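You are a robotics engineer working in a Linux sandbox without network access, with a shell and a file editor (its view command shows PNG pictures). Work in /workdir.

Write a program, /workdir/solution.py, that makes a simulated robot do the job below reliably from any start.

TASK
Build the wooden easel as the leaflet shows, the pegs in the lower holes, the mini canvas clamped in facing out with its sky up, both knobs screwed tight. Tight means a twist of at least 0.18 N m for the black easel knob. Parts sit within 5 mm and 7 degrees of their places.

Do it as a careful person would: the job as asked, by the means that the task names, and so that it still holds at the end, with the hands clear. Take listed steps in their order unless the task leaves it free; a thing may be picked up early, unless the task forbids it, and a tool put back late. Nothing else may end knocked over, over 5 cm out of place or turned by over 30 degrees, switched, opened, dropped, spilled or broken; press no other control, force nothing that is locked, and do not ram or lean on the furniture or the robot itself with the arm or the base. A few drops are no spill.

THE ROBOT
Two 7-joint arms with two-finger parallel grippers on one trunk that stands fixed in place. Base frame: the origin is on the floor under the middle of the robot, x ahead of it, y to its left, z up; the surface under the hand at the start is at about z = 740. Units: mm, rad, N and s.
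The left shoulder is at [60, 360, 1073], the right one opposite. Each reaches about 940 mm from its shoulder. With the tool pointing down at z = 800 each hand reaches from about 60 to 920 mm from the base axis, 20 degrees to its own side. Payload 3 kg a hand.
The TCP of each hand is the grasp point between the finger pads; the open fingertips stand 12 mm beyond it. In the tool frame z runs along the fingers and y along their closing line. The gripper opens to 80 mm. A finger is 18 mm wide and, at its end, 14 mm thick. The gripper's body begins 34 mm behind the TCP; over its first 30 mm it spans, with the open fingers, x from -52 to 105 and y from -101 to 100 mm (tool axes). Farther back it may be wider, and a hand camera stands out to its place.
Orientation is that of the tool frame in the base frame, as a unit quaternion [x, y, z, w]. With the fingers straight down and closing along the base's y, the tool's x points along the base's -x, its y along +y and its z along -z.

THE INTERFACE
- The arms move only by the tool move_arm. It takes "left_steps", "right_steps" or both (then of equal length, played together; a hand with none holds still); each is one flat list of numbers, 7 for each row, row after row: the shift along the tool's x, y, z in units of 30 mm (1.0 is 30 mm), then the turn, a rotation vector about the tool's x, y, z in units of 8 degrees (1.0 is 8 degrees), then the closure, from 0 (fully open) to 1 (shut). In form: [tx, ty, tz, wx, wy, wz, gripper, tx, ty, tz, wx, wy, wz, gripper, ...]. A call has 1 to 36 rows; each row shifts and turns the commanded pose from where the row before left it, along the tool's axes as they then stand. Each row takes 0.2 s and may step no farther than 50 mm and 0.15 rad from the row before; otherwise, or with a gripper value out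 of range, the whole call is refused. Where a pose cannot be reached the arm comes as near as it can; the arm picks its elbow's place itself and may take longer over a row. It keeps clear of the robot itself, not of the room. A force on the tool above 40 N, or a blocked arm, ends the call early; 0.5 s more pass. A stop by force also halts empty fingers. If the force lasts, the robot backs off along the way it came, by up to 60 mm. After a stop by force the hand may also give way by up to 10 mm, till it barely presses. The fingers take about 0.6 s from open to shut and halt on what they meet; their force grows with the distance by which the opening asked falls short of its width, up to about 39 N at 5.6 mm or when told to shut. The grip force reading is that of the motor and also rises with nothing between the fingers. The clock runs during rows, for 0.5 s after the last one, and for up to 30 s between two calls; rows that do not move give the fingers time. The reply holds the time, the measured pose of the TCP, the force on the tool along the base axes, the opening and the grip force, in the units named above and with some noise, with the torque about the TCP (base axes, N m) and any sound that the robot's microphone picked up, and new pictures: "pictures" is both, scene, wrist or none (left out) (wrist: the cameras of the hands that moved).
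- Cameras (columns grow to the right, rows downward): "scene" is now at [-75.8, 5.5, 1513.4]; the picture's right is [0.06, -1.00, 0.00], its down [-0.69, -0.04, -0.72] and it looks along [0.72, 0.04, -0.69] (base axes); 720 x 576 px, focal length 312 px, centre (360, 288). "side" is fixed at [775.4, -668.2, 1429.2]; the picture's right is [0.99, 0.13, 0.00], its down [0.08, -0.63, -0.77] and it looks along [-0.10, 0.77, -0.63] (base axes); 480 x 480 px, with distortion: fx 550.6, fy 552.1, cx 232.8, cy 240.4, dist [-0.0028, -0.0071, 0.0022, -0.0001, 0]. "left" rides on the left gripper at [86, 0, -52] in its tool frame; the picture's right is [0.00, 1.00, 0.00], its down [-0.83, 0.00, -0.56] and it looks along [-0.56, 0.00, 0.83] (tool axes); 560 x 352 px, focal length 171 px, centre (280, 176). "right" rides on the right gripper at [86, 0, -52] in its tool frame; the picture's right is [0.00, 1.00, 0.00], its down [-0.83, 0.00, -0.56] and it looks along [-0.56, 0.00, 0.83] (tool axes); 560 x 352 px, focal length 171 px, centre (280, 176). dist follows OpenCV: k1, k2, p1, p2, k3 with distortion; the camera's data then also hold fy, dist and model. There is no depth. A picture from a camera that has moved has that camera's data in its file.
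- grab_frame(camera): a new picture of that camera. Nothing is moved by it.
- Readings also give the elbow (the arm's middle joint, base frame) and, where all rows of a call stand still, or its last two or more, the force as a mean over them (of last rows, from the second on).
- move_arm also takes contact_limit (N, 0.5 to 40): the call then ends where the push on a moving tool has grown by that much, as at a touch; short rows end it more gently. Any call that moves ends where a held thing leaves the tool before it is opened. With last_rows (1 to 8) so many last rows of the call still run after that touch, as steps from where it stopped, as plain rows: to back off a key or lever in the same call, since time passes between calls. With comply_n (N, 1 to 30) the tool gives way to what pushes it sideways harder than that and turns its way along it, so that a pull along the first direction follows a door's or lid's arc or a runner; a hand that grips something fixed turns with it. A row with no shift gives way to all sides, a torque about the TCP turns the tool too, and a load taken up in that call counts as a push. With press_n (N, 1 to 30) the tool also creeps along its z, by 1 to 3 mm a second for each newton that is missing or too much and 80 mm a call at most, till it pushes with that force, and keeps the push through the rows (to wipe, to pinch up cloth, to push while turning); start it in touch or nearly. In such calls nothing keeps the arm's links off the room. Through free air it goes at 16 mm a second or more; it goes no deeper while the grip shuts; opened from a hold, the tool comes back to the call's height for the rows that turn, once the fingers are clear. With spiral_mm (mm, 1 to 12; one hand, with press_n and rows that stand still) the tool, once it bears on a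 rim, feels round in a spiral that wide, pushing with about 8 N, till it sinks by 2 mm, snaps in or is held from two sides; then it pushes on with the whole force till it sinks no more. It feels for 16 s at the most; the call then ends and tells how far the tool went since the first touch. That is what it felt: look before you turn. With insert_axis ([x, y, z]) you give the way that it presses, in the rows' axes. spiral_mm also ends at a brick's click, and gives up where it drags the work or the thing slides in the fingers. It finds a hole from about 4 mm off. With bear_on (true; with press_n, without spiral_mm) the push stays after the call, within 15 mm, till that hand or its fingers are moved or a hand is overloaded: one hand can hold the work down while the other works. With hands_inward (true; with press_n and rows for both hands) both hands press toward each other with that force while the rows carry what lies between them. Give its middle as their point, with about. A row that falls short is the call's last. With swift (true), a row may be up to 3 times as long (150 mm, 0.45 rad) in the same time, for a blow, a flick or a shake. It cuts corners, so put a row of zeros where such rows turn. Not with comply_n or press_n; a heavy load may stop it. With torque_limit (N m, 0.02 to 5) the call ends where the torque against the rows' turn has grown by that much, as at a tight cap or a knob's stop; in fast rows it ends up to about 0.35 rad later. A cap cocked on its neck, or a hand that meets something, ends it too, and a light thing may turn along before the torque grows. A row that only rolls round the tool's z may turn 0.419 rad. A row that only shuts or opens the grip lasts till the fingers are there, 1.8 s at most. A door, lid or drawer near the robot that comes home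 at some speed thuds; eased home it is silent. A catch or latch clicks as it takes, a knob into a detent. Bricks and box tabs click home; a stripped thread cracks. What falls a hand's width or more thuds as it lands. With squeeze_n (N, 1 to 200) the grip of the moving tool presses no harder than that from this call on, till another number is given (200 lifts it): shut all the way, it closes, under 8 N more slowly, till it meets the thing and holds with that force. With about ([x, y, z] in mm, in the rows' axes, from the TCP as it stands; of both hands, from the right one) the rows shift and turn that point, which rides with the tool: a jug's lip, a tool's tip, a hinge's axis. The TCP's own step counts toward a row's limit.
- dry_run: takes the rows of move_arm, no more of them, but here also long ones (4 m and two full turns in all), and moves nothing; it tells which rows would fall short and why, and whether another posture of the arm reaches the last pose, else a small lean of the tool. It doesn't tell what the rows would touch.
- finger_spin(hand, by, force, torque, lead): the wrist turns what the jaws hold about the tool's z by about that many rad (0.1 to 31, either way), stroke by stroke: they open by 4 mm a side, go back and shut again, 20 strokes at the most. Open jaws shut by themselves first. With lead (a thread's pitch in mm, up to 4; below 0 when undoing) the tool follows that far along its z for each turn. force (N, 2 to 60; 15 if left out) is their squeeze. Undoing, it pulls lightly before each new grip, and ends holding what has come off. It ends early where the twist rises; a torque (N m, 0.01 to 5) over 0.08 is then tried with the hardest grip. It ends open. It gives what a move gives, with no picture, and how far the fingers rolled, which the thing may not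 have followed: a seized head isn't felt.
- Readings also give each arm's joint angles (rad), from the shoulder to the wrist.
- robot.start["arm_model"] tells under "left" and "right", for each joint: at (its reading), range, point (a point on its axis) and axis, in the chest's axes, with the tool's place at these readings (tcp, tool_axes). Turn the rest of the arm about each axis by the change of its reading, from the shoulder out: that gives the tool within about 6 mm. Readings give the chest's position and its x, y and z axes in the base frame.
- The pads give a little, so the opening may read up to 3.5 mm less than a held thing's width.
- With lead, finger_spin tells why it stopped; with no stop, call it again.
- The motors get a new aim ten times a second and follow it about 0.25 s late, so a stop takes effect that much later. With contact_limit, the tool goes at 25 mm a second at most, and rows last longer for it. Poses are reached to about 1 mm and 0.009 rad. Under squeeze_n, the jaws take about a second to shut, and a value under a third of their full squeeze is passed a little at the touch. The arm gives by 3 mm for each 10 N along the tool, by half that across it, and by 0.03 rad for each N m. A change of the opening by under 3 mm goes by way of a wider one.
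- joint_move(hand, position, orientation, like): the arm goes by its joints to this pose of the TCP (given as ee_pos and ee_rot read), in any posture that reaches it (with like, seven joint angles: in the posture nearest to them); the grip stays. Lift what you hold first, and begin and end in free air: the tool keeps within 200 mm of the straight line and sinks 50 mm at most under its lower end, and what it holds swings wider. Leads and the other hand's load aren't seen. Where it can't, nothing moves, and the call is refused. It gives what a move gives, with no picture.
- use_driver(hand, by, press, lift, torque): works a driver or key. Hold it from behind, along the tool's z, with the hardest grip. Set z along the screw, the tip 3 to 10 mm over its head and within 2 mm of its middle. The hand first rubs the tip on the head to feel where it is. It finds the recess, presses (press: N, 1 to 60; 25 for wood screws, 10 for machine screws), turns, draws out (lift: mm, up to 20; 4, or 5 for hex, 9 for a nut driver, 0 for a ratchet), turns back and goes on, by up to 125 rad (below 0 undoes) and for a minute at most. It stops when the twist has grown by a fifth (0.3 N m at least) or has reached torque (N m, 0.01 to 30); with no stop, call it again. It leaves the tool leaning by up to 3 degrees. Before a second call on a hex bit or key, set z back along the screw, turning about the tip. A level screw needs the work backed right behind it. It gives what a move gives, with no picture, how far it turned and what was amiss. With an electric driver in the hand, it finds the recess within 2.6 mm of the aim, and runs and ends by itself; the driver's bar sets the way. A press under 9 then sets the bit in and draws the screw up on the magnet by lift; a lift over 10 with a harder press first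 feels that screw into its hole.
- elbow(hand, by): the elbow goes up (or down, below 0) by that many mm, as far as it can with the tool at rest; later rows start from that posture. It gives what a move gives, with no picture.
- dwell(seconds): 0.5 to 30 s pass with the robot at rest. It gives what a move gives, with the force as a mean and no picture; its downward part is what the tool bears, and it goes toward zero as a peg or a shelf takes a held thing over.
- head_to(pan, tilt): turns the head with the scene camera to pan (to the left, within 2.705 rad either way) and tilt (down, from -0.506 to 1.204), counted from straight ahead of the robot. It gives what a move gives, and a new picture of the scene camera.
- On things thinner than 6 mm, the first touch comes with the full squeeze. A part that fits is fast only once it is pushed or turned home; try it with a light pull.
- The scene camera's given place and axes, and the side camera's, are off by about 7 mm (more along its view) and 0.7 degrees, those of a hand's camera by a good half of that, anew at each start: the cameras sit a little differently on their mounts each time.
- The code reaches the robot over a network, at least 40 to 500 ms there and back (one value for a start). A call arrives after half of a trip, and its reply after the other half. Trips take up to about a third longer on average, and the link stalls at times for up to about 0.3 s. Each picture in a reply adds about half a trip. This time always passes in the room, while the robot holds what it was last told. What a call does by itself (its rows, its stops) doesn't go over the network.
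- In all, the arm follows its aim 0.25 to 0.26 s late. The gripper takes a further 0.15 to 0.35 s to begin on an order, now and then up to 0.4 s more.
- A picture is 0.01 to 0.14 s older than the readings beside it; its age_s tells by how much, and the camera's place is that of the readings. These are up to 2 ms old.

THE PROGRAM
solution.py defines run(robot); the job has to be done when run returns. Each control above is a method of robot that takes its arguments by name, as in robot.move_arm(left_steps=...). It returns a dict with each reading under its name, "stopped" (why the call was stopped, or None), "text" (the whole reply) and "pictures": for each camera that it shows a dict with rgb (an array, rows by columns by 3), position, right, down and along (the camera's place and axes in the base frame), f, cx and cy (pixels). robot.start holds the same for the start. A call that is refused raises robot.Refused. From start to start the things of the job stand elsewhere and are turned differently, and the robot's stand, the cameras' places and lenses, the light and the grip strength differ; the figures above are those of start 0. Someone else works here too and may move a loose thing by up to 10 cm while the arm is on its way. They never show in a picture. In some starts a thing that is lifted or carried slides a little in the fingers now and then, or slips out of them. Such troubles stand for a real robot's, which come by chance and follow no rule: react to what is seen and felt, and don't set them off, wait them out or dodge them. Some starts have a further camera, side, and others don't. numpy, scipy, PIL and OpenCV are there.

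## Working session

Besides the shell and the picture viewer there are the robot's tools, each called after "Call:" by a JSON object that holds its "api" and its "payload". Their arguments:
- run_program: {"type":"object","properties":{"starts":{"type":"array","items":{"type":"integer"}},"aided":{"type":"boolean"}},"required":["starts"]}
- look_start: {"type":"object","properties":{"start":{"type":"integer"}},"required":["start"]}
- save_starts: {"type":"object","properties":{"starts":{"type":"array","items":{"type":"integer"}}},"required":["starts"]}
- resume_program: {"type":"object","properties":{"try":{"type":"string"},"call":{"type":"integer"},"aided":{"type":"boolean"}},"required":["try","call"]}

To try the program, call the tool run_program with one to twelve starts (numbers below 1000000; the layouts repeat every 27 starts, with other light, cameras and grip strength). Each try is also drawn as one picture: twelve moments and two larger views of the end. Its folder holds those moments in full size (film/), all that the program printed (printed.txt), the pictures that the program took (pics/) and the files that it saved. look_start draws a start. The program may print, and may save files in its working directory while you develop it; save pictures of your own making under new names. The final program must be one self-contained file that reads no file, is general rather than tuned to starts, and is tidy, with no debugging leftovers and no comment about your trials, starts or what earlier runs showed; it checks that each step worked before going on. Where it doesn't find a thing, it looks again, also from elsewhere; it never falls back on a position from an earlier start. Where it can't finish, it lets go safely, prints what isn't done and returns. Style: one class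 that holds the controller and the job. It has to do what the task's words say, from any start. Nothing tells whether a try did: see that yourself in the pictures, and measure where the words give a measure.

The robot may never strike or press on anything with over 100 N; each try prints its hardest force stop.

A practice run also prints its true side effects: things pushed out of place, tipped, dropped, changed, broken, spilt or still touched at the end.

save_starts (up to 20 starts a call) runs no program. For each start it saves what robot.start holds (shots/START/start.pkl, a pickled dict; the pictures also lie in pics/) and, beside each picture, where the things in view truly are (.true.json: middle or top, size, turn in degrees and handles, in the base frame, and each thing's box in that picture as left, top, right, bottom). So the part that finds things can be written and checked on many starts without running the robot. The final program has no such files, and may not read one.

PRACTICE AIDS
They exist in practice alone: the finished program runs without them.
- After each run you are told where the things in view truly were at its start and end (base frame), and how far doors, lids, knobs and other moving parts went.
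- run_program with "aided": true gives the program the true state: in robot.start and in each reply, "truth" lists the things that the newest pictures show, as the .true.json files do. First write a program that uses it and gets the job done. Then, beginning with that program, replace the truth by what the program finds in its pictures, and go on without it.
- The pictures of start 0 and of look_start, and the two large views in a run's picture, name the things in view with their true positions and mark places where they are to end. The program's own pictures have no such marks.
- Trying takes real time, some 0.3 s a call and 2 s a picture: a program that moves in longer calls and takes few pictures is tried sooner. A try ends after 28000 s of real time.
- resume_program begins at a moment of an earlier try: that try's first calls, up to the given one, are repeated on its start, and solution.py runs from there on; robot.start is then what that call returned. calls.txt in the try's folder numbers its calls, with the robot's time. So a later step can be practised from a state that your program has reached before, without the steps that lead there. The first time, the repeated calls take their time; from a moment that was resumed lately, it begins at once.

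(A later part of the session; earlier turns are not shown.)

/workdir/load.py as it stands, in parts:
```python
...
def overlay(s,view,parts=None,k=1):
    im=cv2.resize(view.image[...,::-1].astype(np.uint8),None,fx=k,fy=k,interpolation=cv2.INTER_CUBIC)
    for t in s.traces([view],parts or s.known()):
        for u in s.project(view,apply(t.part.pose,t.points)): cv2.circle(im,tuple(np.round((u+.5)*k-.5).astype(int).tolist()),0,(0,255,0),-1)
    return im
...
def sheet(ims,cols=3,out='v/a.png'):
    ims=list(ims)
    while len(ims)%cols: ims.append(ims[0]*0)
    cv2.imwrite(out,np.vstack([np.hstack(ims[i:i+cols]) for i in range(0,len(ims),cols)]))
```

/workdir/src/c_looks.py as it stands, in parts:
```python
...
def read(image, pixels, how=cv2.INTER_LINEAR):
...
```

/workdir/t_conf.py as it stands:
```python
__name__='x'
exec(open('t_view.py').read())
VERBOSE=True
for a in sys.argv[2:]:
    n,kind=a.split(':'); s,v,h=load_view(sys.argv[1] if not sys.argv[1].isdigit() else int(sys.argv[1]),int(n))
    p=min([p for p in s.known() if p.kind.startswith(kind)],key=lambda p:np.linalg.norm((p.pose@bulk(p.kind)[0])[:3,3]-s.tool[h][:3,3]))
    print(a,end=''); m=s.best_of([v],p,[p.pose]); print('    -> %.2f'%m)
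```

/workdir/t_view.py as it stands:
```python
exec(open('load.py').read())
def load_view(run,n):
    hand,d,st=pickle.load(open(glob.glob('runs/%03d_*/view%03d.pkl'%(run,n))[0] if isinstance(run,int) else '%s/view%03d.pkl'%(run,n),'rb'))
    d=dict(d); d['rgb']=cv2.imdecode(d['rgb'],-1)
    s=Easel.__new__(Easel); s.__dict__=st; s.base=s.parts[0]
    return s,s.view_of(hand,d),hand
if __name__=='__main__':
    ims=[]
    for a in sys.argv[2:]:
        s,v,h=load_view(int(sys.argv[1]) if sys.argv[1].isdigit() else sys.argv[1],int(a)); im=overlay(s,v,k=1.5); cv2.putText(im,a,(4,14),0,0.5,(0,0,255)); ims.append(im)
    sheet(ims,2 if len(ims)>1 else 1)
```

Call:
{"api": "run_program", "payload": {"starts": [81,83,84,85,86,87,89,91], "aided": true}}

```text
start 81: the program ran to its end; ended at 1264 s after 768 calls; force stops 22, the hardest at 58 N; side effects: none; picture: runs/030_start81/film.png
truly, at the start (base frame, mm): easel base middle [800.0, 64.0, 770.0], turned -90.0 degrees; easel upright middle [559.0, 66.0, 748.0], turned 87.0 degrees; ledge peg middle [731.0, -98.0, 764.0], turned -132.0 degrees; easel upright middle [676.0, 37.0, 748.0], turned 91.0 degrees; ledge peg middle [798.0, -120.0, 764.0], turned -162.0 degrees; brush trough middle [586.0, 340.0, 747.0], turned -89.0 degrees; canvas ledge middle [671.0, 336.0, 751.0], turned -90.0 degrees; dark canvas clamp middle [750.0, 328.0, 751.0], turned 83.0 degrees; crown rail middle [908.0, 277.0, 746.0], turned -53.0 degrees; mini canvas middle [755.0, -250.0, 815.0], turned -110.0 degrees; black easel knob middle [612.0, -234.0, 782.0], turned -64.0 degrees; black easel knob middle [633.0, -277.0, 782.0], turned -64.0 degrees; fittings block middle [604.0, -216.0, 760.0], turned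 -64.0 degrees; slotted canvas block middle [755.0, -250.0, 757.0], turned -110.0 degrees; black canvas cradle middle [632.0, -467.0, 748.0], turned -90.0 degrees
truly, at the end (base frame, mm): easel base middle [737.0, 259.0, 770.0], turned -20.0 degrees; easel upright middle [690.0, 307.0, 895.0], turned -20.0 degrees; ledge peg middle [798.0, 251.0, 828.0], turned -18.0 degrees; easel upright middle [804.0, 267.0, 895.0], turned -20.0 degrees; ledge peg middle [685.0, 292.0, 828.0], turned -23.0 degrees; brush trough middle [736.0, 257.0, 806.0], turned -20.0 degrees; canvas ledge middle [741.0, 270.0, 847.0], turned -20.0 degrees; dark canvas clamp middle [960.0, 254.0, 758.0], turned 125.0 degrees; crown rail middle [927.0, 270.0, 746.0], turned -51.0 degrees; mini canvas middle [617.0, -354.0, 774.0], turned -39.0 degrees; black easel knob middle [612.0, -235.0, 782.0], turned -74.0 degrees; black easel knob middle [631.0, -280.0, 784.0], turned -80.0 degrees; black canvas cradle middle [631.0, -472.0, 748.0], turned -92.0 degrees; black canvas cradle middle [632.0, -537.0, 748.0], turned -90.0 degrees; fittings block middle [603.0, -216.0, 760.0], turned -64.0 degrees; long molding middle [595.0, -693.0, 757.0], turned -90.0 degrees
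Trouble: the clamp does not go in
Trouble: the left hand was stopped on its way
Trouble: the left hand was stopped on its way
Trouble: the left hand was stopped on its way
Trouble: no hand gets at the clamp
Trouble: the left hand finds no way
Trouble: the left hand finds no way
Trouble: the left hand finds no way
Trouble: no hand gets at the clamp
Trouble: the left hand finds no way
Trouble: the left hand finds no way
Trouble: the left hand finds no way
Trouble: no hand gets at the clamp
Trouble: the left hand finds no way
Trouble: the left hand finds no way
Trouble: the left hand finds no way
Trouble: no hand gets at the clamp
Trouble: the left hand finds no way
Trouble: the left hand finds no way
Trouble: the left hand finds no way
Not done: fitting the clamp, fitting the crown, fitting the knob, fitting the knob

start 83: the program ran to its end; ended at 830 s after 414 calls; force stops 0; side effects: none; picture: runs/030_start83/film.png
truly, at the start (base frame, mm): easel base middle [777.0, -17.0, 770.0], turned -7.0 degrees; easel upright middle [573.0, 68.0, 748.0], turned 88.0 degrees; ledge peg middle [669.0, -202.0, 764.0], turned 76.0 degrees; easel upright middle [620.0, -6.0, 748.0], turned 87.0 degrees; ledge peg middle [836.0, -141.0, 764.0], turned 123.0 degrees; brush trough middle [608.0, 369.0, 747.0], turned -94.0 degrees; canvas ledge middle [695.0, 217.0, 751.0], turned -90.0 degrees; dark canvas clamp middle [784.0, 244.0, 751.0], turned -86.0 degrees; crown rail middle [900.0, 222.0, 746.0], turned -55.0 degrees; mini canvas middle [797.0, -249.0, 815.0], turned -123.0 degrees; black easel knob middle [616.0, -313.0, 782.0], turned -86.0 degrees; black easel knob middle [619.0, -361.0, 782.0], turned -86.0 degrees; fittings block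 middle [614.0, -293.0, 760.0], turned -86.0 degrees; slotted canvas block middle [797.0, -249.0, 757.0], turned -123.0 degrees; black canvas cradle middle [632.0, -517.0, 748.0], turned -90.0 degrees
truly, at the end (base frame, mm): easel base middle [610.0, -39.0, 770.0], turned -90.0 degrees; easel upright middle [641.0, -100.0, 895.0], turned -90.0 degrees; ledge peg middle [624.0, -100.0, 829.0], turned -163.0 degrees; easel upright middle [640.0, 21.0, 895.0], turned -90.0 degrees; ledge peg middle [601.0, 142.0, 747.0], turned 168.0 degrees; brush trough middle [609.0, -39.0, 806.0], turned -90.0 degrees; canvas ledge middle [695.0, 217.0, 751.0], turned -90.0 degrees; dark canvas clamp middle [784.0, 244.0, 751.0], turned -86.0 degrees; crown rail middle [900.0, 222.0, 746.0], turned -55.0 degrees; mini canvas middle [797.0, -249.0, 815.0], turned -123.0 degrees; black easel knob middle [616.0, -313.0, 782.0], turned -86.0 degrees; black easel knob middle [619.0, -361.0, 782.0], turned -86.0 degrees; fittings block middle [614.0, -293.0, 760.0], turned -86.0 degrees; black canvas cradle middle [632.0, -517.0, 748.0], turned -90.0 degrees; black canvas cradle middle [632.0, -587.0, 748.0], turned -90.0 degrees
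Trouble: the peg slipped out of the fingers
Trouble: the peg slipped out of the fingers
Trouble: the peg is not to be seen
Trouble: no hand gets at the peg
Trouble: the peg is not to be seen
Trouble: the peg is not to be seen
Trouble: the peg is not to be seen
Not done: fitting the peg, fitting the ledge, fitting the canvas, fitting the clamp, fitting the crown, fitting the knob, fitting the knob

start 84: the program ran to its end; ended at 574 s after 281 calls; force stops 0; side effects: none; picture: runs/030_start84/film.png
truly, at the start (base frame, mm): easel base middle [778.0, -4.0, 770.0], turned 77.0 degrees; easel upright middle [576.0, -18.0, 748.0], turned 98.0 degrees; ledge peg middle [548.0, -209.0, 764.0], turned 82.0 degrees; easel upright middle [645.0, -15.0, 748.0], turned 89.0 degrees; ledge peg middle [650.0, -184.0, 764.0], turned -1.0 degrees; brush trough middle [585.0, 405.0, 747.0], turned -75.0 degrees; canvas ledge middle [698.0, 289.0, 751.0], turned -88.0 degrees; dark canvas clamp middle [820.0, 254.0, 751.0], turned -82.0 degrees; crown rail middle [892.0, 276.0, 746.0], turned 91.0 degrees; mini canvas middle [737.0, -315.0, 815.0], turned -63.0 degrees; black easel knob middle [615.0, -323.0, 782.0], turned -84.0 degrees; black easel knob middle [620.0, -371.0, 782.0], turned -84.0 degrees; fittings block middle [613.0, -303.0, 760.0], turned -84.0 degrees; slotted canvas block middle [737.0, -315.0, 757.0], turned -63.0 degrees; black canvas cradle middle [632.0, -517.0, 748.0], turned -90.0 degrees; black canvas cradle middle [632.0, -587.0, 748.0], turned -90.0 degrees
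truly, at the end (base frame, mm): easel base middle [775.0, -3.0, 770.0], turned 77.0 degrees; easel upright middle [676.0, 600.0, 748.0], turned 180.0 degrees; ledge peg middle [548.0, -209.0, 764.0], turned 82.0 degrees; easel upright middle [764.0, 540.0, 748.0], turned 0.0 degrees; ledge peg middle [650.0, -184.0, 764.0], turned -1.0 degrees; brush trough middle [585.0, 405.0, 747.0], turned -75.0 degrees; canvas ledge middle [698.0, 289.0, 751.0], turned -88.0 degrees; dark canvas clamp middle [820.0, 254.0, 751.0], turned -82.0 degrees; crown rail middle [892.0, 276.0, 746.0], turned 91.0 degrees; mini canvas middle [737.0, -315.0, 815.0], turned -63.0 degrees; black easel knob middle [615.0, -323.0, 782.0], turned -84.0 degrees; black easel knob middle [620.0, -371.0, 782.0], turned -84.0 degrees; fittings block middle [613.0, -303.0, 760.0], turned -84.0 degrees; black canvas cradle middle [632.0, -517.0, 748.0], turned -90.0 degrees; black canvas cradle middle [632.0, -587.0, 748.0], turned -90.0 degrees
Trouble: the base is not where it was
Trouble: the base is not where it was
Trouble: the base is not where it was
Trouble: the base is not where it was
Trouble: the base is not where it was
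Not done: setting up the base, gathering the pegs, fitting the upright, fitting the upright, fitting the trough, fitting the peg, fitting the peg, fitting the ledge, fitting the canvas, fitting the clamp, fitting the crown, fitting the knob, fitting the knob

start 85: the program ran to its end; ended at 1535 s after 750 calls; force stops 0; side effects: none; picture: runs/030_start85/film.png
truly, at the start (base frame, mm): easel base middle [754.0, 5.0, 770.0], turned -98.0 degrees; easel upright middle [591.0, 20.0, 748.0], turned 91.0 degrees; ledge peg middle [745.0, -166.0, 764.0], turned -158.0 degrees; easel upright middle [628.0, 0.0, 748.0], turned 90.0 degrees; ledge peg middle [904.0, -90.0, 764.0], turned -46.0 degrees; brush trough middle [589.0, 270.0, 747.0], turned 97.0 degrees; canvas ledge middle [699.0, 293.0, 751.0], turned -86.0 degrees; dark canvas clamp middle [797.0, 282.0, 751.0], turned -83.0 degrees; crown rail middle [904.0, 203.0, 746.0], turned 88.0 degrees; mini canvas middle [864.0, -299.0, 815.0], turned -65.0 degrees; black easel knob middle [649.0, -324.0, 782.0], turned -55.0 degrees; black easel knob middle [676.0, -364.0, 782.0], turned -55.0 degrees; fittings block middle [637.0, -308.0, 760.0], turned -55.0 degrees
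truly, at the end (base frame, mm): easel base middle [611.0, -9.0, 770.0], turned -90.0 degrees; easel upright middle [640.0, 51.0, 895.0], turned -90.0 degrees; ledge peg middle [623.0, -69.0, 828.0], turned 63.0 degrees; easel upright middle [640.0, -69.0, 895.0], turned -90.0 degrees; ledge peg middle [623.0, 51.0, 829.0], turned -88.0 degrees; brush trough middle [609.0, -9.0, 806.0], turned -90.0 degrees; canvas ledge middle [623.0, -9.0, 847.0], turned -90.0 degrees; dark canvas clamp middle [646.0, -9.0, 981.0], turned -90.0 degrees; crown rail middle [904.0, 203.0, 746.0], turned 88.0 degrees; mini canvas middle [627.0, -9.0, 915.0], turned -90.0 degrees; black easel knob middle [649.0, -324.0, 782.0], turned -55.0 degrees; black easel knob middle [676.0, -364.0, 782.0], turned -55.0 degrees; black canvas cradle middle [632.0, -517.0, 748.0], turned -90.0 degrees; fittings block middle [637.0, -308.0, 760.0], turned -55.0 degrees; black canvas cradle middle [632.0, -587.0, 748.0], turned -90.0 degrees
Trouble: the upright is not where it was
Trouble: the upright is not where it was
Trouble: the clamp is not where it was
Trouble: no hand gets at the crown
Trouble: no hand gets at the crown
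Trouble: no hand gets at the crown
Trouble: no hand gets at the crown
Trouble: no hand gets at the crown
Not done: fitting the crown, fitting the knob, fitting the knob

start 86: the program ran to its end; ended at 807 s after 354 calls; force stops 0; side effects: none; picture: runs/030_start86/film.png
truly, at the start (base frame, mm): easel base middle [794.0, 25.0, 770.0], turned 88.0 degrees; easel upright middle [576.0, 27.0, 748.0], turned 89.0 degrees; ledge peg middle [584.0, -152.0, 764.0], turned -68.0 degrees; easel upright middle [632.0, 12.0, 748.0], turned 91.0 degrees; ledge peg middle [533.0, -88.0, 764.0], turned -13.0 degrees; brush trough middle [592.0, 309.0, 747.0], turned -81.0 degrees; canvas ledge middle [688.0, 286.0, 751.0], turned -92.0 degrees; dark canvas clamp middle [781.0, 300.0, 751.0], turned -82.0 degrees; crown rail middle [883.0, 356.0, 746.0], turned -90.0 degrees; mini canvas middle [786.0, -275.0, 815.0], turned -53.0 degrees; black easel knob middle [650.0, -311.0, 782.0], turned -88.0 degrees; black easel knob middle [652.0, -359.0, 782.0], turned -88.0 degrees; fittings block middle [649.0, -291.0, 760.0], turned -88.0 degrees; slotted canvas block middle [786.0, -275.0, 757.0], turned -53.0 degrees; black canvas cradle middle [632.0, -517.0, 748.0], turned -90.0 degrees
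truly, at the end (base frame, mm): easel base middle [610.0, -11.0, 770.0], turned -90.0 degrees; easel upright middle [640.0, 51.0, 895.0], turned -90.0 degrees; ledge peg middle [570.0, -418.0, 764.0], turned -157.0 degrees; easel upright middle [640.0, -71.0, 895.0], turned -90.0 degrees; ledge peg middle [568.0, -340.0, 764.0], turned -12.0 degrees; brush trough middle [595.0, 361.0, 747.0], turned -81.0 degrees; canvas ledge middle [688.0, 286.0, 751.0], turned -92.0 degrees; dark canvas clamp middle [781.0, 300.0, 751.0], turned -82.0 degrees; crown rail middle [883.0, 356.0, 746.0], turned -90.0 degrees; mini canvas middle [786.0, -275.0, 815.0], turned -53.0 degrees; black easel knob middle [650.0, -311.0, 782.0], turned -88.0 degrees; black easel knob middle [652.0, -359.0, 782.0], turned -88.0 degrees; black canvas cradle middle [632.0, -517.0, 748.0], turned -90.0 degrees; fittings block middle [649.0, -291.0, 760.0], turned -88.0 degrees; black canvas cradle middle [632.0, -587.0, 748.0], turned -90.0 degrees
Trouble: the trough is not where it was
Trouble: the trough is not where it was
Trouble: the trough is not where it was
Trouble: the trough is not where it was
Trouble: the trough is not where it was
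Not done: fitting the trough, fitting the peg, fitting the peg, fitting the ledge, fitting the canvas, fitting the clamp, fitting the crown, fitting the knob, fitting the knob

start 87: the program ran to its end; ended at 1317 s after 770 calls; force stops 0; side effects: none; picture: runs/030_start87/film.png
truly, at the start (base frame, mm): easel base middle [795.0, 28.0, 770.0], turned 91.0 degrees; easel upright middle [575.0, 24.0, 748.0], turned 99.0 degrees; ledge peg middle [773.0, -164.0, 764.0], turned -67.0 degrees; easel upright middle [628.0, 0.0, 748.0], turned 90.0 degrees; ledge peg middle [720.0, -134.0, 764.0], turned -174.0 degrees; brush trough middle [617.0, 289.0, 747.0], turned 88.0 degrees; canvas ledge middle [707.0, 285.0, 751.0], turned -91.0 degrees; dark canvas clamp middle [778.0, 270.0, 751.0], turned -90.0 degrees; crown rail middle [858.0, 294.0, 746.0], turned 100.0 degrees; mini canvas middle [795.0, -309.0, 815.0], turned -103.0 degrees; black easel knob middle [625.0, -336.0, 782.0], turned -61.0 degrees; black easel knob middle [649.0, -378.0, 782.0], turned -61.0 degrees; fittings block middle [616.0, -318.0, 760.0], turned -61.0 degrees
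truly, at the end (base frame, mm): easel base middle [610.0, -11.0, 770.0], turned -90.0 degrees; easel upright middle [639.0, -71.0, 895.0], turned -90.0 degrees; ledge peg middle [622.0, -72.0, 829.0], turned 84.0 degrees; easel upright middle [638.0, 49.0, 895.0], turned -90.0 degrees; ledge peg middle [621.0, 49.0, 829.0], turned 69.0 degrees; brush trough middle [608.0, -11.0, 806.0], turned -90.0 degrees; canvas ledge middle [621.0, -11.0, 847.0], turned -90.0 degrees; dark canvas clamp middle [680.0, -1.0, 784.0], turned -103.0 degrees; crown rail middle [858.0, 294.0, 746.0], turned 100.0 degrees; mini canvas middle [624.0, -10.0, 915.0], turned -90.0 degrees; black easel knob middle [625.0, -336.0, 782.0], turned -61.0 degrees; black easel knob middle [649.0, -378.0, 782.0], turned -61.0 degrees; fittings block middle [616.0, -318.0, 760.0], turned -61.0 degrees; black canvas cradle middle [632.0, -517.0, 748.0], turned -90.0 degrees; black canvas cradle middle [632.0, -587.0, 748.0], turned -90.0 degrees
Trouble: the clamp does not sit in its place
solution.py:1126: RuntimeWarning: invalid value encountered in cast
  cv2.fillConvexPoly(allowed, cv2.convexHull(cells.round().astype(np.int32)), 0)
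Trouble: the clamp is not to be seen
Trouble: the clamp is not to be seen
Trouble: the clamp is not to be seen
Trouble: the clamp is not to be seen
Not done: fitting the clamp, fitting the crown, fitting the knob, fitting the knob

start 89: the program ran to its end; ended at 2289 s after 1060 calls; force stops 15, the hardest at 60 N; side effects: none; picture: runs/030_start89/film.png
truly, at the start (base frame, mm): easel base middle [789.0, -11.0, 770.0], turned 91.0 degrees; easel upright middle [554.0, 37.0, 748.0], turned 86.0 degrees; ledge peg middle [782.0, -196.0, 764.0], turned -122.0 degrees; easel upright middle [621.0, 18.0, 748.0], turned 86.0 degrees; ledge peg middle [632.0, -422.0, 764.0], turned 103.0 degrees; brush trough middle [580.0, 294.0, 747.0], turned -99.0 degrees; canvas ledge middle [678.0, 290.0, 751.0], turned -87.0 degrees; dark canvas clamp middle [768.0, 289.0, 751.0], turned -84.0 degrees; crown rail middle [880.0, 340.0, 746.0], turned -65.0 degrees; mini canvas middle [771.0, -315.0, 815.0], turned -111.0 degrees; black easel knob middle [612.0, -266.0, 782.0], turned -79.0 degrees; black easel knob middle [622.0, -313.0, 782.0], turned -79.0 degrees; fittings block middle [608.0, -247.0, 760.0], turned -79.0 degrees; slotted canvas block middle [771.0, -315.0, 757.0], turned -111.0 degrees; black canvas cradle middle [632.0, -517.0, 748.0], turned -90.0 degrees; black canvas cradle middle [632.0, -587.0, 748.0], turned -90.0 degrees
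truly, at the end (base frame, mm): easel base middle [610.0, -11.0, 770.0], turned -90.0 degrees; easel upright middle [639.0, -71.0, 895.0], turned 90.0 degrees; ledge peg middle [623.0, 49.0, 828.0], turned -91.0 degrees; easel upright middle [639.0, 49.0, 895.0], turned -90.0 degrees; ledge peg middle [620.0, -70.0, 829.0], turned -89.0 degrees; brush trough middle [608.0, -10.0, 806.0], turned -90.0 degrees; canvas ledge middle [622.0, -11.0, 847.0], turned -90.0 degrees; dark canvas clamp middle [586.0, 639.0, 751.0], turned 6.0 degrees; crown rail middle [880.0, 340.0, 746.0], turned -65.0 degrees; mini canvas middle [626.0, -11.0, 915.0], turned -91.0 degrees; black easel knob middle [612.0, -266.0, 782.0], turned -79.0 degrees; black easel knob middle [622.0, -313.0, 782.0], turned -79.0 degrees; black canvas cradle middle [632.0, -517.0, 748.0], turned -90.0 degrees; fittings block middle [608.0, -247.0, 760.0], turned -79.0 degrees; black canvas cradle middle [632.0, -587.0, 748.0], turned -90.0 degrees
Trouble: the upright slipped out of the fingers
Trouble: the base is not where it was
Trouble: the upright slipped out of the fingers
Trouble: the left hand cannot get clear
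Trouble: the left hand cannot get clear
Trouble: the left hand cannot get clear
Trouble: the left hand cannot get clear
Trouble: the peg slipped out of the fingers
Trouble: the ledge slipped out of the fingers
Trouble: the clamp does not sit in its place
solution.py:1126: RuntimeWarning: invalid value encountered in cast
  cv2.fillConvexPoly(allowed, cv2.convexHull(cells.round().astype(np.int32)), 0)
Trouble: the clamp is not where it was
Trouble: the clamp is not where it was
Trouble: the clamp is not where it was
Trouble: the clamp is not where it was
Not done: fitting the clamp, fitting the crown, fitting the knob, fitting the knob

start 91: the program ran to its end; ended at 544 s after 265 calls; force stops 0; side effects: none; picture: runs/030_start91/film.png
truly, at the start (base frame, mm): easel base middle [783.0, 8.0, 770.0], turned 102.0 degrees; easel upright middle [556.0, 34.0, 748.0], turned 86.0 degrees; ledge peg middle [680.0, -175.0, 764.0], turned 125.0 degrees; easel upright middle [627.0, -35.0, 748.0], turned 87.0 degrees; ledge peg middle [608.0, -251.0, 764.0], turned -133.0 degrees; brush trough middle [580.0, 310.0, 747.0], turned -97.0 degrees; canvas ledge middle [677.0, 282.0, 751.0], turned -88.0 degrees; dark canvas clamp middle [765.0, 300.0, 751.0], turned -81.0 degrees; crown rail middle [858.0, 284.0, 746.0], turned -83.0 degrees; mini canvas middle [810.0, -310.0, 815.0], turned -65.0 degrees; black easel knob middle [672.0, -313.0, 782.0], turned -99.0 degrees; black easel knob middle [664.0, -361.0, 782.0], turned -99.0 degrees; fittings block middle [675.0, -294.0, 760.0], turned -99.0 degrees; slotted canvas block middle [810.0, -310.0, 757.0], turned -65.0 degrees; black canvas cradle middle [632.0, -517.0, 748.0], turned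 -90.0 degrees; black canvas cradle middle [632.0, -587.0, 748.0], turned -90.0 degrees
truly, at the end (base frame, mm): easel base middle [781.0, 7.0, 770.0], turned 102.0 degrees; easel upright middle [677.0, 540.0, 748.0], turned 180.0 degrees; ledge peg middle [680.0, -175.0, 764.0], turned 125.0 degrees; easel upright middle [676.0, 601.0, 748.0], turned -180.0 degrees; ledge peg middle [608.0, -251.0, 764.0], turned -133.0 degrees; brush trough middle [580.0, 310.0, 747.0], turned -97.0 degrees; canvas ledge middle [677.0, 282.0, 751.0], turned -88.0 degrees; dark canvas clamp middle [765.0, 300.0, 751.0], turned -81.0 degrees; crown rail middle [858.0, 284.0, 746.0], turned -83.0 degrees; mini canvas middle [810.0, -310.0, 815.0], turned -65.0 degrees; black easel knob middle [672.0, -313.0, 782.0], turned -99.0 degrees; black easel knob middle [664.0, -361.0, 782.0], turned -99.0 degrees; black canvas cradle middle [632.0, -517.0, 748.0], turned -90.0 degrees; black canvas cradle middle [632.0, -587.0, 748.0], turned -90.0 degrees; fittings block middle [675.0, -294.0, 760.0], turned -99.0 degrees
Trouble: the base is not where it was
Trouble: the base is not where it was
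Trouble: the base is not where it was
Trouble: the base is not where it was
Trouble: the base is not where it was
Not done: setting up the base, gathering the pegs, fitting the upright, fitting the upright, fitting the trough, fitting the peg, fitting the peg, fitting the ledge, fitting the canvas, fitting the clamp, fitting the crown, fitting the knob, fitting the knob
```

```bash
cd /workdir; awk '/^TAKE.*upright left firm0 $/{f=1} f' runs/030_start81/log.txt | grep -v "^   bas\|^survey" | cut -c1-190 | head -120
```

```text
TAKE c123 t300 upright left firm0 
  confirm v26 m0.93 d0.2,0.0 e-0.3,0.7,0.0 y-0.6 t90/90
  confirm v27 m0.86 d0.5,0.1 e-0.3,0.0,0.0 y-45.6 t90/90
  held w15.1 f30 0.5,0.0,0.1|-0.0,-0.0,0.0
  inspect v29 m8.2,8.7 base d0.8,0.2 e0.3,1.2,-0.1 y-0.4 t0/0 upright d1.2,0.1,0.3 e0.4,0.3,-0.1 y-0.2 t10/10 lean
    plug True -1.2,1.0,0.1
  inspect v31 m8.1,6.5 base d0.2,0.2 e0.3,1.0,-0.1 y-0.2 t0/0 upright d0.2,0.2,0.0 e-0.3,0.5,-0.2 y-0.2 t10/10 lean 0.8,0.4
TAKE c149 t342 upright left firm0 
  confirm v32 m0.92 d0.2,0.0 e-0.6,0.3,0.0 y-0.3 t90/90
  confirm v33 m0.86 d0.3,0.0 e-0.3,0.3,0.0 y-24.3 t90/90
  held w15.2 f30 -0.2,0.0,-0.2|0.0,-0.2,-0.0
  inspect v35 m8.4,8.8 base d0.4,0.0 e-0.0,1.0,-0.1 y-0.1 t0/0 upright d1.0,-0.1,0.3 e-0.1,0.6,0.4 y-0.3 t10/10 lean 1.3,0.3
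    plug True -1.1,1.3,0.1
  inspect v37 m8.5,9.0 base d0.3,0.0 e0.0,1.3,-0.1 y-0.1 t0/0 upright d-0.3,0.2,-0.6 e-0.4,0.8,-0.7 y-0.2 t10/10 lean 1.3,0.1 0.8,0.2
TAKE c174 t381 trough left firm0 
  confirm v38 m0.84 d0.3,0.0 e0.4,0.3,0.0 y-0.2 t0/0
  confirm v39 m0.47 d0.1,0.0 e0.5,0.3,0.0 y-0.2 t0/0
  held w5.5 f30 -0.2,0.0,-0.0|0.0,-0.3,0.0
  inspect v41 m8.1,5.0 base d1.0,0.1 e1.0,1.1,-0.1 y-0.2 t0/0 trough d-0.1,-0.2,0.6 e0.7,1.1,0.2 y-0.1 t10/10 lean 1.1,-0.0 0.8,0.2
    push 0.1,-0.3,234.0>191: -0.1,0.5,190.3 F-0.9,-0.4,-0.4
    push -0.6,-1.0,9.2>-5: -0.4,-0.4,0.1 F-0.9,0.3,1.4
  inspect v43 m7.8,8.3 base d0.8,0.1 e0.2,1.1,-0.1 y-0.2 t0/0 trough d-0.4,-0.8,-0.5 e0.6,0.6,-0.2 y-0.2 t10/9 lean 1.0,0.4 0.3,0.1
TAKE c201 t429 peg right firm0 
  confirm v44 m0.46 d0.3,0.0 e-1.1,-1.9,0.0 t0
  held w13.3 f31 -0.2,0.0,0.4|0.0,0.2,0.0
  inspect v46 m6.6,3.1 base d2.4,0.0 e-1.4,-0.5,-0.1 y-0.2 t0/0 peg d0.8,0.0,-0.8 e0.7,-0.4,-3.0 t80 lean 0.6,1.6 -0.0,1.5
    push -0.3,-0.3,30.5>18: 0.7,-1.3,17.5 F-0.8,-0.2,-0.8
    push 0.9,-1.3,17.2>-5: 0.0,-0.8,-2.6 F1.1,0.1,-1.0
  inspect v48 m6.8,5.7 base d0.6,0.1 e-1.2,-1.1,-0.1 y-0.1 t0/0 peg d0.3,-0.0,1.0 e-2.0,0.2,-0.2 t84 lean 1.2,0.6 -0.4,1.4
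TAKE c226 t476 peg left firm0 
  confirm v49 m0.53 d0.3,0.0 e0.3,0.6,0.0 t0
  held w12.9 f30 -0.3,0.0,0.8|0.0,-0.1,0.0
  inspect v51 m7.2,6.1 base d1.4,0.1 e-0.1,-0.1,-0.1 y0.0 t0/0 peg d0.2,-0.1,1.0 e-1.4,-0.3,0.3 t80 lean 2.4,1.5 -0.8,2.2
    push 0.1,-0.3,32.0>18: -0.4,0.4,17.9 F-0.5,-0.2,-0.3
    push -0.6,0.4,17.3>-5: -0.4,0.6,0.1 F-0.2,0.3,0.2
  inspect v53 m6.3,5.0 base d0.8,0.1 e0.1,0.6,-0.1 y-0.1 t0/0 peg d-0.7,-0.0,1.5 e-2.0,0.7,-0.2 t84 lean 2.1,1.4 -0.9,2.0
TAKE c250 t518 ledge left firm0 
  confirm v54 m0.73 d0.1,0.2 e-0.0,0.6,0.5 y0.1 t0/0
  confirm v55 m0.67 d0.7,0.1 e0.3,0.5,-0.5 y-0.0 t0/0
  held w8.9 f30 -0.6,0.0,-0.1|0.0,0.1,0.0
  inspect v57 m7.0,6.8 base d0.2,0.1 e0.1,0.8,-0.1 y-0.2 t0/0 ledge d-0.2,-0.1,-0.6 e0.7,0.8,-0.1 y-0.4 t10/10 lean 1.6,1.7 -1.2,1.8
    push 0.4,0.4,195.7>152: 0.8,0.5,150.3 F0.8,-0.7,-1.4
    push 0.5,0.2,8.6>-5: -0.0,0.7,-1.6 F-0.3,0.6,0.8
  inspect v59 m7.7,4.6 base d0.9,0.0 e0.9,0.9,-0.1 y-0.2 t0/0 ledge d0.6,0.6,-0.8 e0.0,0.1,-0.2 y0.2 t11/11 lean -0.4,0.9 -0.4,-1.6
TAKE c275 t563 canvas right firm0 
  confirm v60 m0.83 d0.1,0.1 e-1.5,-1.5,0.5 y0.0 t0/0
  confirm v61 m0.81 d0.9,0.0 e-1.3,-1.2,-0.5 y0.0 t0/0
  held w15.6 f30 0.2,0.0,-0.6|-0.0,-0.3,-0.0
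  inspect v63 m7.3,5.4 base d2.0,0.0 e0.1,-0.8,-0.1 y-0.3 t0/0 canvas d-0.1,-0.6,0.3 e-0.5,-0.9,0.3 y-0.1 t11/10 lean -0.1,-0.2 -0.2,-1.0
    push 0.1,0.3,11.4>0: 0.4,0.1,-0.1 F0.9,-1.2,-1.6
    push 0.4,-0.1,-0.1>-5: 0.8,0.0,-0.7 F-0.1,0.0,0.1
  inspect v65 m7.8,7.2 base d0.5,0.1 e-0.0,-1.3,-0.1 y-0.2 t0/0 canvas d0.5,0.0,-1.4 e-1.0,-1.3,-0.2 y-0.1 t10/10 lean -0.9,1.6 -1.5,-1.2
TAKE c300 t598 clamp left firm0 
  confirm v66 m0.85 d0.5,0.0 e0.7,0.1,0.5 y0.3 t0/0
  confirm v67 m0.60 d0.2,0.0 e0.7,0.3,-0.5 y0.2 t0/0
  held w52.8 f30 -0.3,0.0,0.4|0.0,-0.2,0.0
  inspect v69 m7.1,8.9 base d1.7,0.1 e0.2,0.3,-0.1 y-0.3 t0/0 clamp d-0.8,-0.0,0.5 e-0.2,0.3,0.1 y0.3 t10/10 lean -1.3,15.4 -1.5,-0.9
    push -1.0,-0.4,51.2>9: -0.4,-0.3,48.9 F0.3,0.4,-1.0
    push -0.3,2.4,51.9>9: -0.1,2.8,48.8 F0.4,0.4,0.7
    push -2.1,1.3,52.4>9: -0.8,1.7,48.6 F0.3,0.4,0.3
    push -2.4,-1.4,51.4>9: -1.8,-1.5,48.7 F0.4,-0.1,1.0
    push 0.8,-3.3,51.2>9: 0.8,-3.2,48.6 F0.5,-0.2,0.4
    push 2.8,-2.1,52.3>9: 2.9,-1.3,48.5 F0.3,-0.4,0.1
    push 2.6,1.7,50.6>9: 2.7,0.9,48.3 F-0.4,-0.7,-0.2
    push -0.1,6.2,52.0>9: 0.4,5.3,48.7 F1.2,-0.3,-0.3
    push -2.1,4.5,52.2>9: -1.6,5.7,48.0 F0.3,-0.5,0.2
    push -4.7,3.5,51.7>9: -4.3,2.9,47.5 F0.7,0.3,0.1
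    push -5.9,0.2,52.5>9: -5.9,0.4,47.5 F1.1,0.7,-1.4
    push -5.5,-3.1,51.4>9: -5.3,-2.6,47.0 F0.8,-1.1,-0.1
    push -1.8,-5.2,52.2>9: -3.2,-5.8,26.5 F-0.4,-0.6,-2.0
    push -0.2,-6.2,52.4>9: 0.1,-5.5,26.3 F0.2,-0.6,0.0
    push 2.5,-5.4,52.0>9: 2.6,-5.5,26.5 F-0.6,0.0,-0.7
    push 5.1,-3.4,51.9>9: 5.7,-3.8,47.1 F-0.4,0.7,0.3
    push 6.2,-0.1,52.0>9: 6.9,0.9,47.5 F-0.1,0.4,0.1
    push 6.1,3.5,52.1>9: 6.2,2.8,47.6 F0.1,-0.9,-0.9
    push 3.4,4.8,52.2>9: 3.8,4.1,47.5 F-0.3,-0.1,0.0
  inspect v71 m7.1,7.6 base d0.2,0.0 e0.2,0.6,-0.1 y-0.2 t0/0 clamp d0.6,-0.0,-0.1 e0.3,0.4,0.4 y-0.1 t10/10 lean -4.4,23.7 -1.5,2.2
    push -0.3,0.2,52.0>9: 0.2,0.4,49.0 F0.4,-0.8,0.4
    push 0.2,2.6,50.9>9: 0.3,2.6,48.7 F-0.3,-0.2,0.8
    push -2.2,1.7,52.5>9: -2.2,2.0,48.9 F-0.2,0.2,-0.4
    push -1.9,-1.4,52.7>9: -2.1,-1.4,48.1 F-0.3,-0.6,0.5
    push -0.6,-2.6,51.9>9: 1.3,-2.6,48.5 F0.7,-0.1,-1.1
    push 2.5,-1.4,51.7>9: 2.6,-0.1,47.8 F0.2,0.2,-1.0
    push 3.6,0.2,52.2>9: 4.0,0.3,48.7 F-0.7,0.9,0.4
    push 0.5,4.8,52.5>9: -0.3,4.8,48.7 F-0.9,0.5,-0.2
    push -3.3,4.9,52.5>9: -3.9,5.1,48.7 F0.3,-1.1,0.0
    push -5.1,3.2,52.4>9: -4.3,3.4,47.9 F0.7,0.6,-1.4
    push -6.2,0.1,52.2>9: -6.4,-0.3,47.3 F0.2,-0.4,0.7
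    push -5.0,-2.8,52.0>9: -5.7,-2.0,47.1 F0.5,0.5,0.9
    push -2.7,-4.4,52.4>9: -2.8,-5.1,47.3 F0.3,-0.6,-0.6
    push -0.1,-5.8,52.2>9: 0.4,-5.2,47.4 F0.2,0.5,0.4
    push 2.8,-5.7,52.8>9: 3.8,-4.8,47.1 F0.1,-0.2,1.4
    push 5.6,-3.0,51.8>9: 6.1,-2.6,47.1 F-0.7,-0.1,0.3
    push 5.7,-0.2,52.6>9: 6.4,0.2,47.5 F0.3,0.0,0.8
    push 5.6,3.0,52.0>9: 5.7,2.8,47.7 F0.7,-0.1,-0.4
    push 3.3,5.6,52.2>9: 3.0,5.3,49.6 F-1.4,0.3,-0.5
  inspect v73 m6.9,7.7 base d0.4,0.0 e0.4,1.0,-0.1 y-0.2 t0/0 clamp d-0.3,0.0,-0.3 e0.2,0.3,-0.2 y-0.5 t10/10 lean -5127.2,17.7 -1.8,31.5
   ! c551 stopped in row 35 (left hand): the force on the tool passed its limit at 54 N (the readings are from after the stop); the commanded pose is now the measured one []
    push 1688.6,-22.0,53.9>9: 1688.4,-21.9,53.3 F0.0,-1.5,-1.3
    push 1688.4,-21.9,53.3>52: 1689.0,-22.7,53.2 F0.1,-1.6,-2.0
   ! c555 stopped in row 4 (left hand): the force on the tool passed its limit at 54 N (the readings are from after the stop); the commanded pose is now the measured one []
    push 1683.6,-18.7,47.2>9: 1683.7,-18.6,45.6 F-1.2,-3.8,-1.7
   ! c559 stopped in row 4 (left hand): the force on the tool passed its limit at 54 N (the readings are from after the stop); the commanded pose is now the measured one []
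    push 1679.2,-13.6,42.0>9: 1679.6,-13.5,40.7 F-0.9,-3.2,-3.4
   ! c563 stopped in row 4 (left hand): the force on the tool passed its limit at 55 N (the readings are from after the stop); the commanded pose is now the measured one []
    push 1673.2,-9.1,38.6>9: 1673.6,-9.6,36.0 F-0.6,-3.2,-2.6
   ! c567 stopped in row 4 (left hand): the force on the tool passed its limit at 50 N (the readings are from after the stop); the commanded pose is now the measured one []
    push 1667.2,-4.2,47.2>9: 1667.4,-4.8,45.5 F-0.8,-3.2,-1.4
   ! c571 stopped in row 4 (left hand): the force on the tool passed its limit at 52 N (the readings are from after the stop); the commanded pose is now the measured one []
    push 1665.5,-1.5,52.5>9: 1665.6,-2.0,50.3 F-0.2,-3.1,-2.5
   ! c575 stopped in row 4 (left hand): the force on the tool passed its limit at 58 N (the readings are from after the stop); the commanded pose is now the measured one []
    push 1663.0,1.4,49.1>9: 1663.2,1.6,47.3 F-0.6,-3.0,-2.9
   ! c579 stopped in row 4 (left hand): the force on the tool passed its limit at 46 N (the readings are from after the stop); the commanded pose is now the measured one []
    push 1661.1,5.8,48.4>9: 1661.2,5.1,46.8 F-0.1,-2.3,-2.1
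   ! c583 stopped in row 4 (left hand): the force on the tool passed its limit at 55 N (the readings are from after the stop); the commanded pose is now the measured one []
    push 1657.3,10.1,46.9>9: 1657.9,8.9,43.4 F0.1,-2.7,-3.1
   ! c587 stopped in row 4 (left hand): the force on the tool passed its limit at 42 N (the readings are from after the stop); the commanded pose is now the measured one []
    push 1656.2,12.3,51.4>9: 1656.3,12.7,45.0 F0.1,-2.6,-2.4
   ! c591 stopped in row 4 (left hand): the force on the tool passed its limit at 45 N (the readings are from after the stop); the commanded pose is now the measured one []
    push 1652.6,16.2,50.0>9: 1652.7,15.8,49.7 F-0.4,-1.6,-2.7
```

```bash
cd /workdir; grep END runs/030_*/log.txt; ls -la --time-style=full-iso runs/030_*/log.txt | awk '{print $7,$9}'; f(){ grep -v "^   bas\|^survey" runs/030_start$1/log.txt | cut -c1-150; }; echo; f 84 | tail -12; f 91 | tail -5; f 86 | tail -9; f 85 | grep -B3 TROUBLE | head -24;  f 83 | grep -A22 "TAKE.*peg right firm0 $" | head -50
```

```text
runs/030_start81/log.txt:END t1264 cpu139 7
runs/030_start83/log.txt:END t830 cpu131 4
runs/030_start84/log.txt:END t574 cpu106 0
runs/030_start85/log.txt:END t1535 cpu162 8
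runs/030_start86/log.txt:END t807 cpu124 2
runs/030_start87/log.txt:END t1317 cpu144 7
runs/030_start89/log.txt:END t2289 cpu186 7
runs/030_start91/log.txt:END t544 cpu99 0
01:14:38.876026732 runs/030_start81/log.txt
01:03:05.996057848 runs/030_start83/log.txt
00:59:15.812068186 runs/030_start84/log.txt
01:15:39.800023996 runs/030_start85/log.txt
01:01:37.928061803 runs/030_start86/log.txt
01:14:35.072026903 runs/030_start87/log.txt
01:22:46.304004842 runs/030_start89/log.txt
00:58:37.404069911 runs/030_start91/log.txt

  confirm v50 m0.85 d1.1,0.2 e-1.5,-0.1,-0.1 y-0.3 t0/0
  confirm v51 m0.00 d- NONE
TROUBLE c169 the base is not where it was @ set_base>relocate>take>take>confirm>confirm
TAKE c200 t417 base left firm0 >610,-10,-90
  confirm v64 m0.75 d1.4,0.3 e-0.4,0.5,-0.1 y-0.3 t0/0
  confirm v65 m0.00 d- NONE
TROUBLE c209 the base is not where it was @ set_base>relocate>take>take>confirm>confirm
TAKE c241 t495 base left firm0 >610,-10,-90
  confirm v78 m0.60 d1.7,0.1 e-0.2,0.9,-0.1 y-0.3 t0/0
  confirm v79 m0.00 d- NONE
TROUBLE c250 the base is not where it was @ set_base>relocate>take>take>confirm>confirm
END t574 cpu106 0
TAKE c228 t466 base right firm0 >609,-10,-89
  confirm v75 m0.85 d1.2,0.1 e-0.5,-0.6,-0.1 y-0.4 t0/0
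  confirm v76 m0.26 d- NONE
TROUBLE c235 the base is not where it was @ set_base>relocate>take>take>confirm>confirm
END t544 cpu99 0
TROUBLE c259 the trough is not where it was @ fit_part>take>take>confirm>confirm
TAKE c288 t652 trough left firm0 
  confirm v78 m0.78 d1.0,0.1 e0.2,-1.1,0.0 y-0.4 t0/0
  confirm v79 m0.35 d- NONE
TROUBLE c295 the trough is not where it was @ fit_part>take>take>confirm>confirm
TAKE c324 t731 trough left firm0 
  confirm v91 m0.00 d- NONE
TROUBLE c326 the trough is not where it was @ fit_part>take>take>confirm>confirm
END t807 cpu124 2
TAKE c29 t58 upright left firm25 >660,600,180
  confirm v13 m0.26 d- NONE
TROUBLE c31 the upright is not where it was @ set_base>clear_site><genexpr>>put_aside>relocate>take>take>confirm>confirm
--
  held w15.2 f35 -1.8,0.0,0.1|0.0,-0.5,-0.0
    push 0.4,0.2,45.1>-8: 0.5,-0.1,0.2 F0.4,0.3,-0.3
  confirm v28 m0.27 d- NONE
TROUBLE c76 the upright is not where it was @ set_base>clear_site><genexpr>>put_aside>relocate>set_down>confirm>confirm
--
  inspect v90 m7.9,6.8 base d0.4,0.0 e-0.6,0.4,-0.1 y-0.7 t0/0 canvas d0.1,-0.1,-2.3 e-1.0,0.3,-1.2 y0.0 t11/10 lean -1.3,3.5 -0.2,0.1
TAKE c457 t977 clamp left firm0 
  confirm v91 m0.00 d- NONE
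TROUBLE c459 the clamp is not where it was @ fit_part>take>take>confirm>confirm
--
    push 0.2,0.2,52.4>9: -0.6,0.4,8.9 F-1.6,-1.2,-0.8
    push -1.0,1.4,8.9>-5: 0.1,1.0,-0.9 F-2.1,-0.2,0.5
  inspect v110 m5.3,8.3 base d0.3,0.2 e-0.5,0.3,-0.1 y-0.5 t0/0 clamp d-0.1,-0.2,-1.2 e-0.6,0.2,-0.4 y0.1 t10/10 lean 0.1,0.7 -1.8,15.2
TROUBLE c614 no hand gets at the crown @ fit_part>draw_near
TROUBLE c642 no hand gets at the crown @ fit_part>draw_near
TROUBLE c670 no hand gets at the crown @ fit_part>draw_near
TROUBLE c697 no hand gets at the crown @ fit_part>draw_near
TROUBLE c724 no hand gets at the crown @ fit_part>draw_near
TAKE c263 t524 peg right firm0 
  confirm v68 m0.61 d0.3,0.0 e-0.2,-0.8,0.0 t0
  held w13.1 f24 0.0,0.0,-0.1|0.0,-0.2,0.0
  inspect v70 m7.3,5.1 base d0.7,0.1 e-0.9,-0.8,-0.1 y0.1 t0/0 peg d1.6,0.1,1.7 e-1.7,-0.3,-0.1 t80 lean -0.3,0.7 -0.3,1.1
    push 0.2,0.7,31.0>18: 0.4,0.5,19.1 F-0.7,0.1,-0.8
    push 0.2,0.5,18.8>-5: -0.0,0.7,-0.0 F-0.2,1.3,-0.3
  inspect v72 m7.3,5.1 base d0.7,0.2 e-0.7,-1.5,-0.1 y0.3 t0/0 peg d0.3,-0.0,0.8 e-2.0,0.0,-0.3 t83 lean 0.9,1.0 -0.3,1.1
TROUBLE c287 the peg is not to be seen @ fit_part
TROUBLE c313 no hand gets at the peg @ fit_part>draw_near
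TROUBLE c338 the peg is not to be seen @ fit_part
TROUBLE c363 the peg is not to be seen @ fit_part
TROUBLE c389 the peg is not to be seen @ fit_part
END t830 cpu131 4
```

```bash
cd /workdir; export OMP_NUM_THREADS=1 OPENBLAS_NUM_THREADS=1; python t_conf.py runs/030_start84 50:ba 51:ba; python t_conf.py runs/030_start91 76:ba;  python t_conf.py runs/030_start86 79:tr 91:tr; python t_conf.py runs/030_start85 13:up 28:up 91:cl; cat > t_v2.py <<'E'
__name__='x'
exec(open('t_view.py').read())
ims=[]
for a in sys.argv[1:]:
    r,n=a.split(':'); s,v,h=load_view(sorted(glob.glob('runs/*_start'+r))[-1] if '_' not in r else 'runs/'+r,int(n)); im=overlay(s,v,k=1.25); cv2.putText(im,a,(4,14),0,0.5,(0,0,255)); ims.append(im)
sheet(ims,2 if len(ims)>1 else 1)
E
python t_v2.py 84:51 91:76 86:79 86:91 85:13 85:28
```

```text
50:ba       base [775.5  -3.1 740. ] 77 [100. 100.  95.  96.  87.] 0.94 814
    -> 0.85
51:ba       base [775.4  -2.2 740. ] 77 [100. 100.  91.  55.  17.] 0.41 495
    -> 0.00
76:ba       base [779.8   6.3 740. ] 102 [100. 100.  86.  62.  27.] 0.49 560
    -> 0.26
79:tr       trough [591.9 308.7 740. ] -82 [ 56. 100.  94.  64.  79.] 0.70 723
    -> 0.35
91:tr       trough [598.2 311.1 740. ] -80 [ 84. 100.  18.  26.  23.] 0.24 964
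    -> 0.00
13:up       upright [628.3 128.7 748. ] 90 [100. 100.  97.  98.  27.] 0.95 472
    -> 0.26
28:up       upright [547.6 599.  748. ] -180 [100. 100.  92.  98.  28.] 0.95 438
    -> 0.27
91:cl       clamp [790.6 279.8 740. ] -85 [ 56. 100.   6.  38.   8.] 0.25 488
    -> 0.00
```

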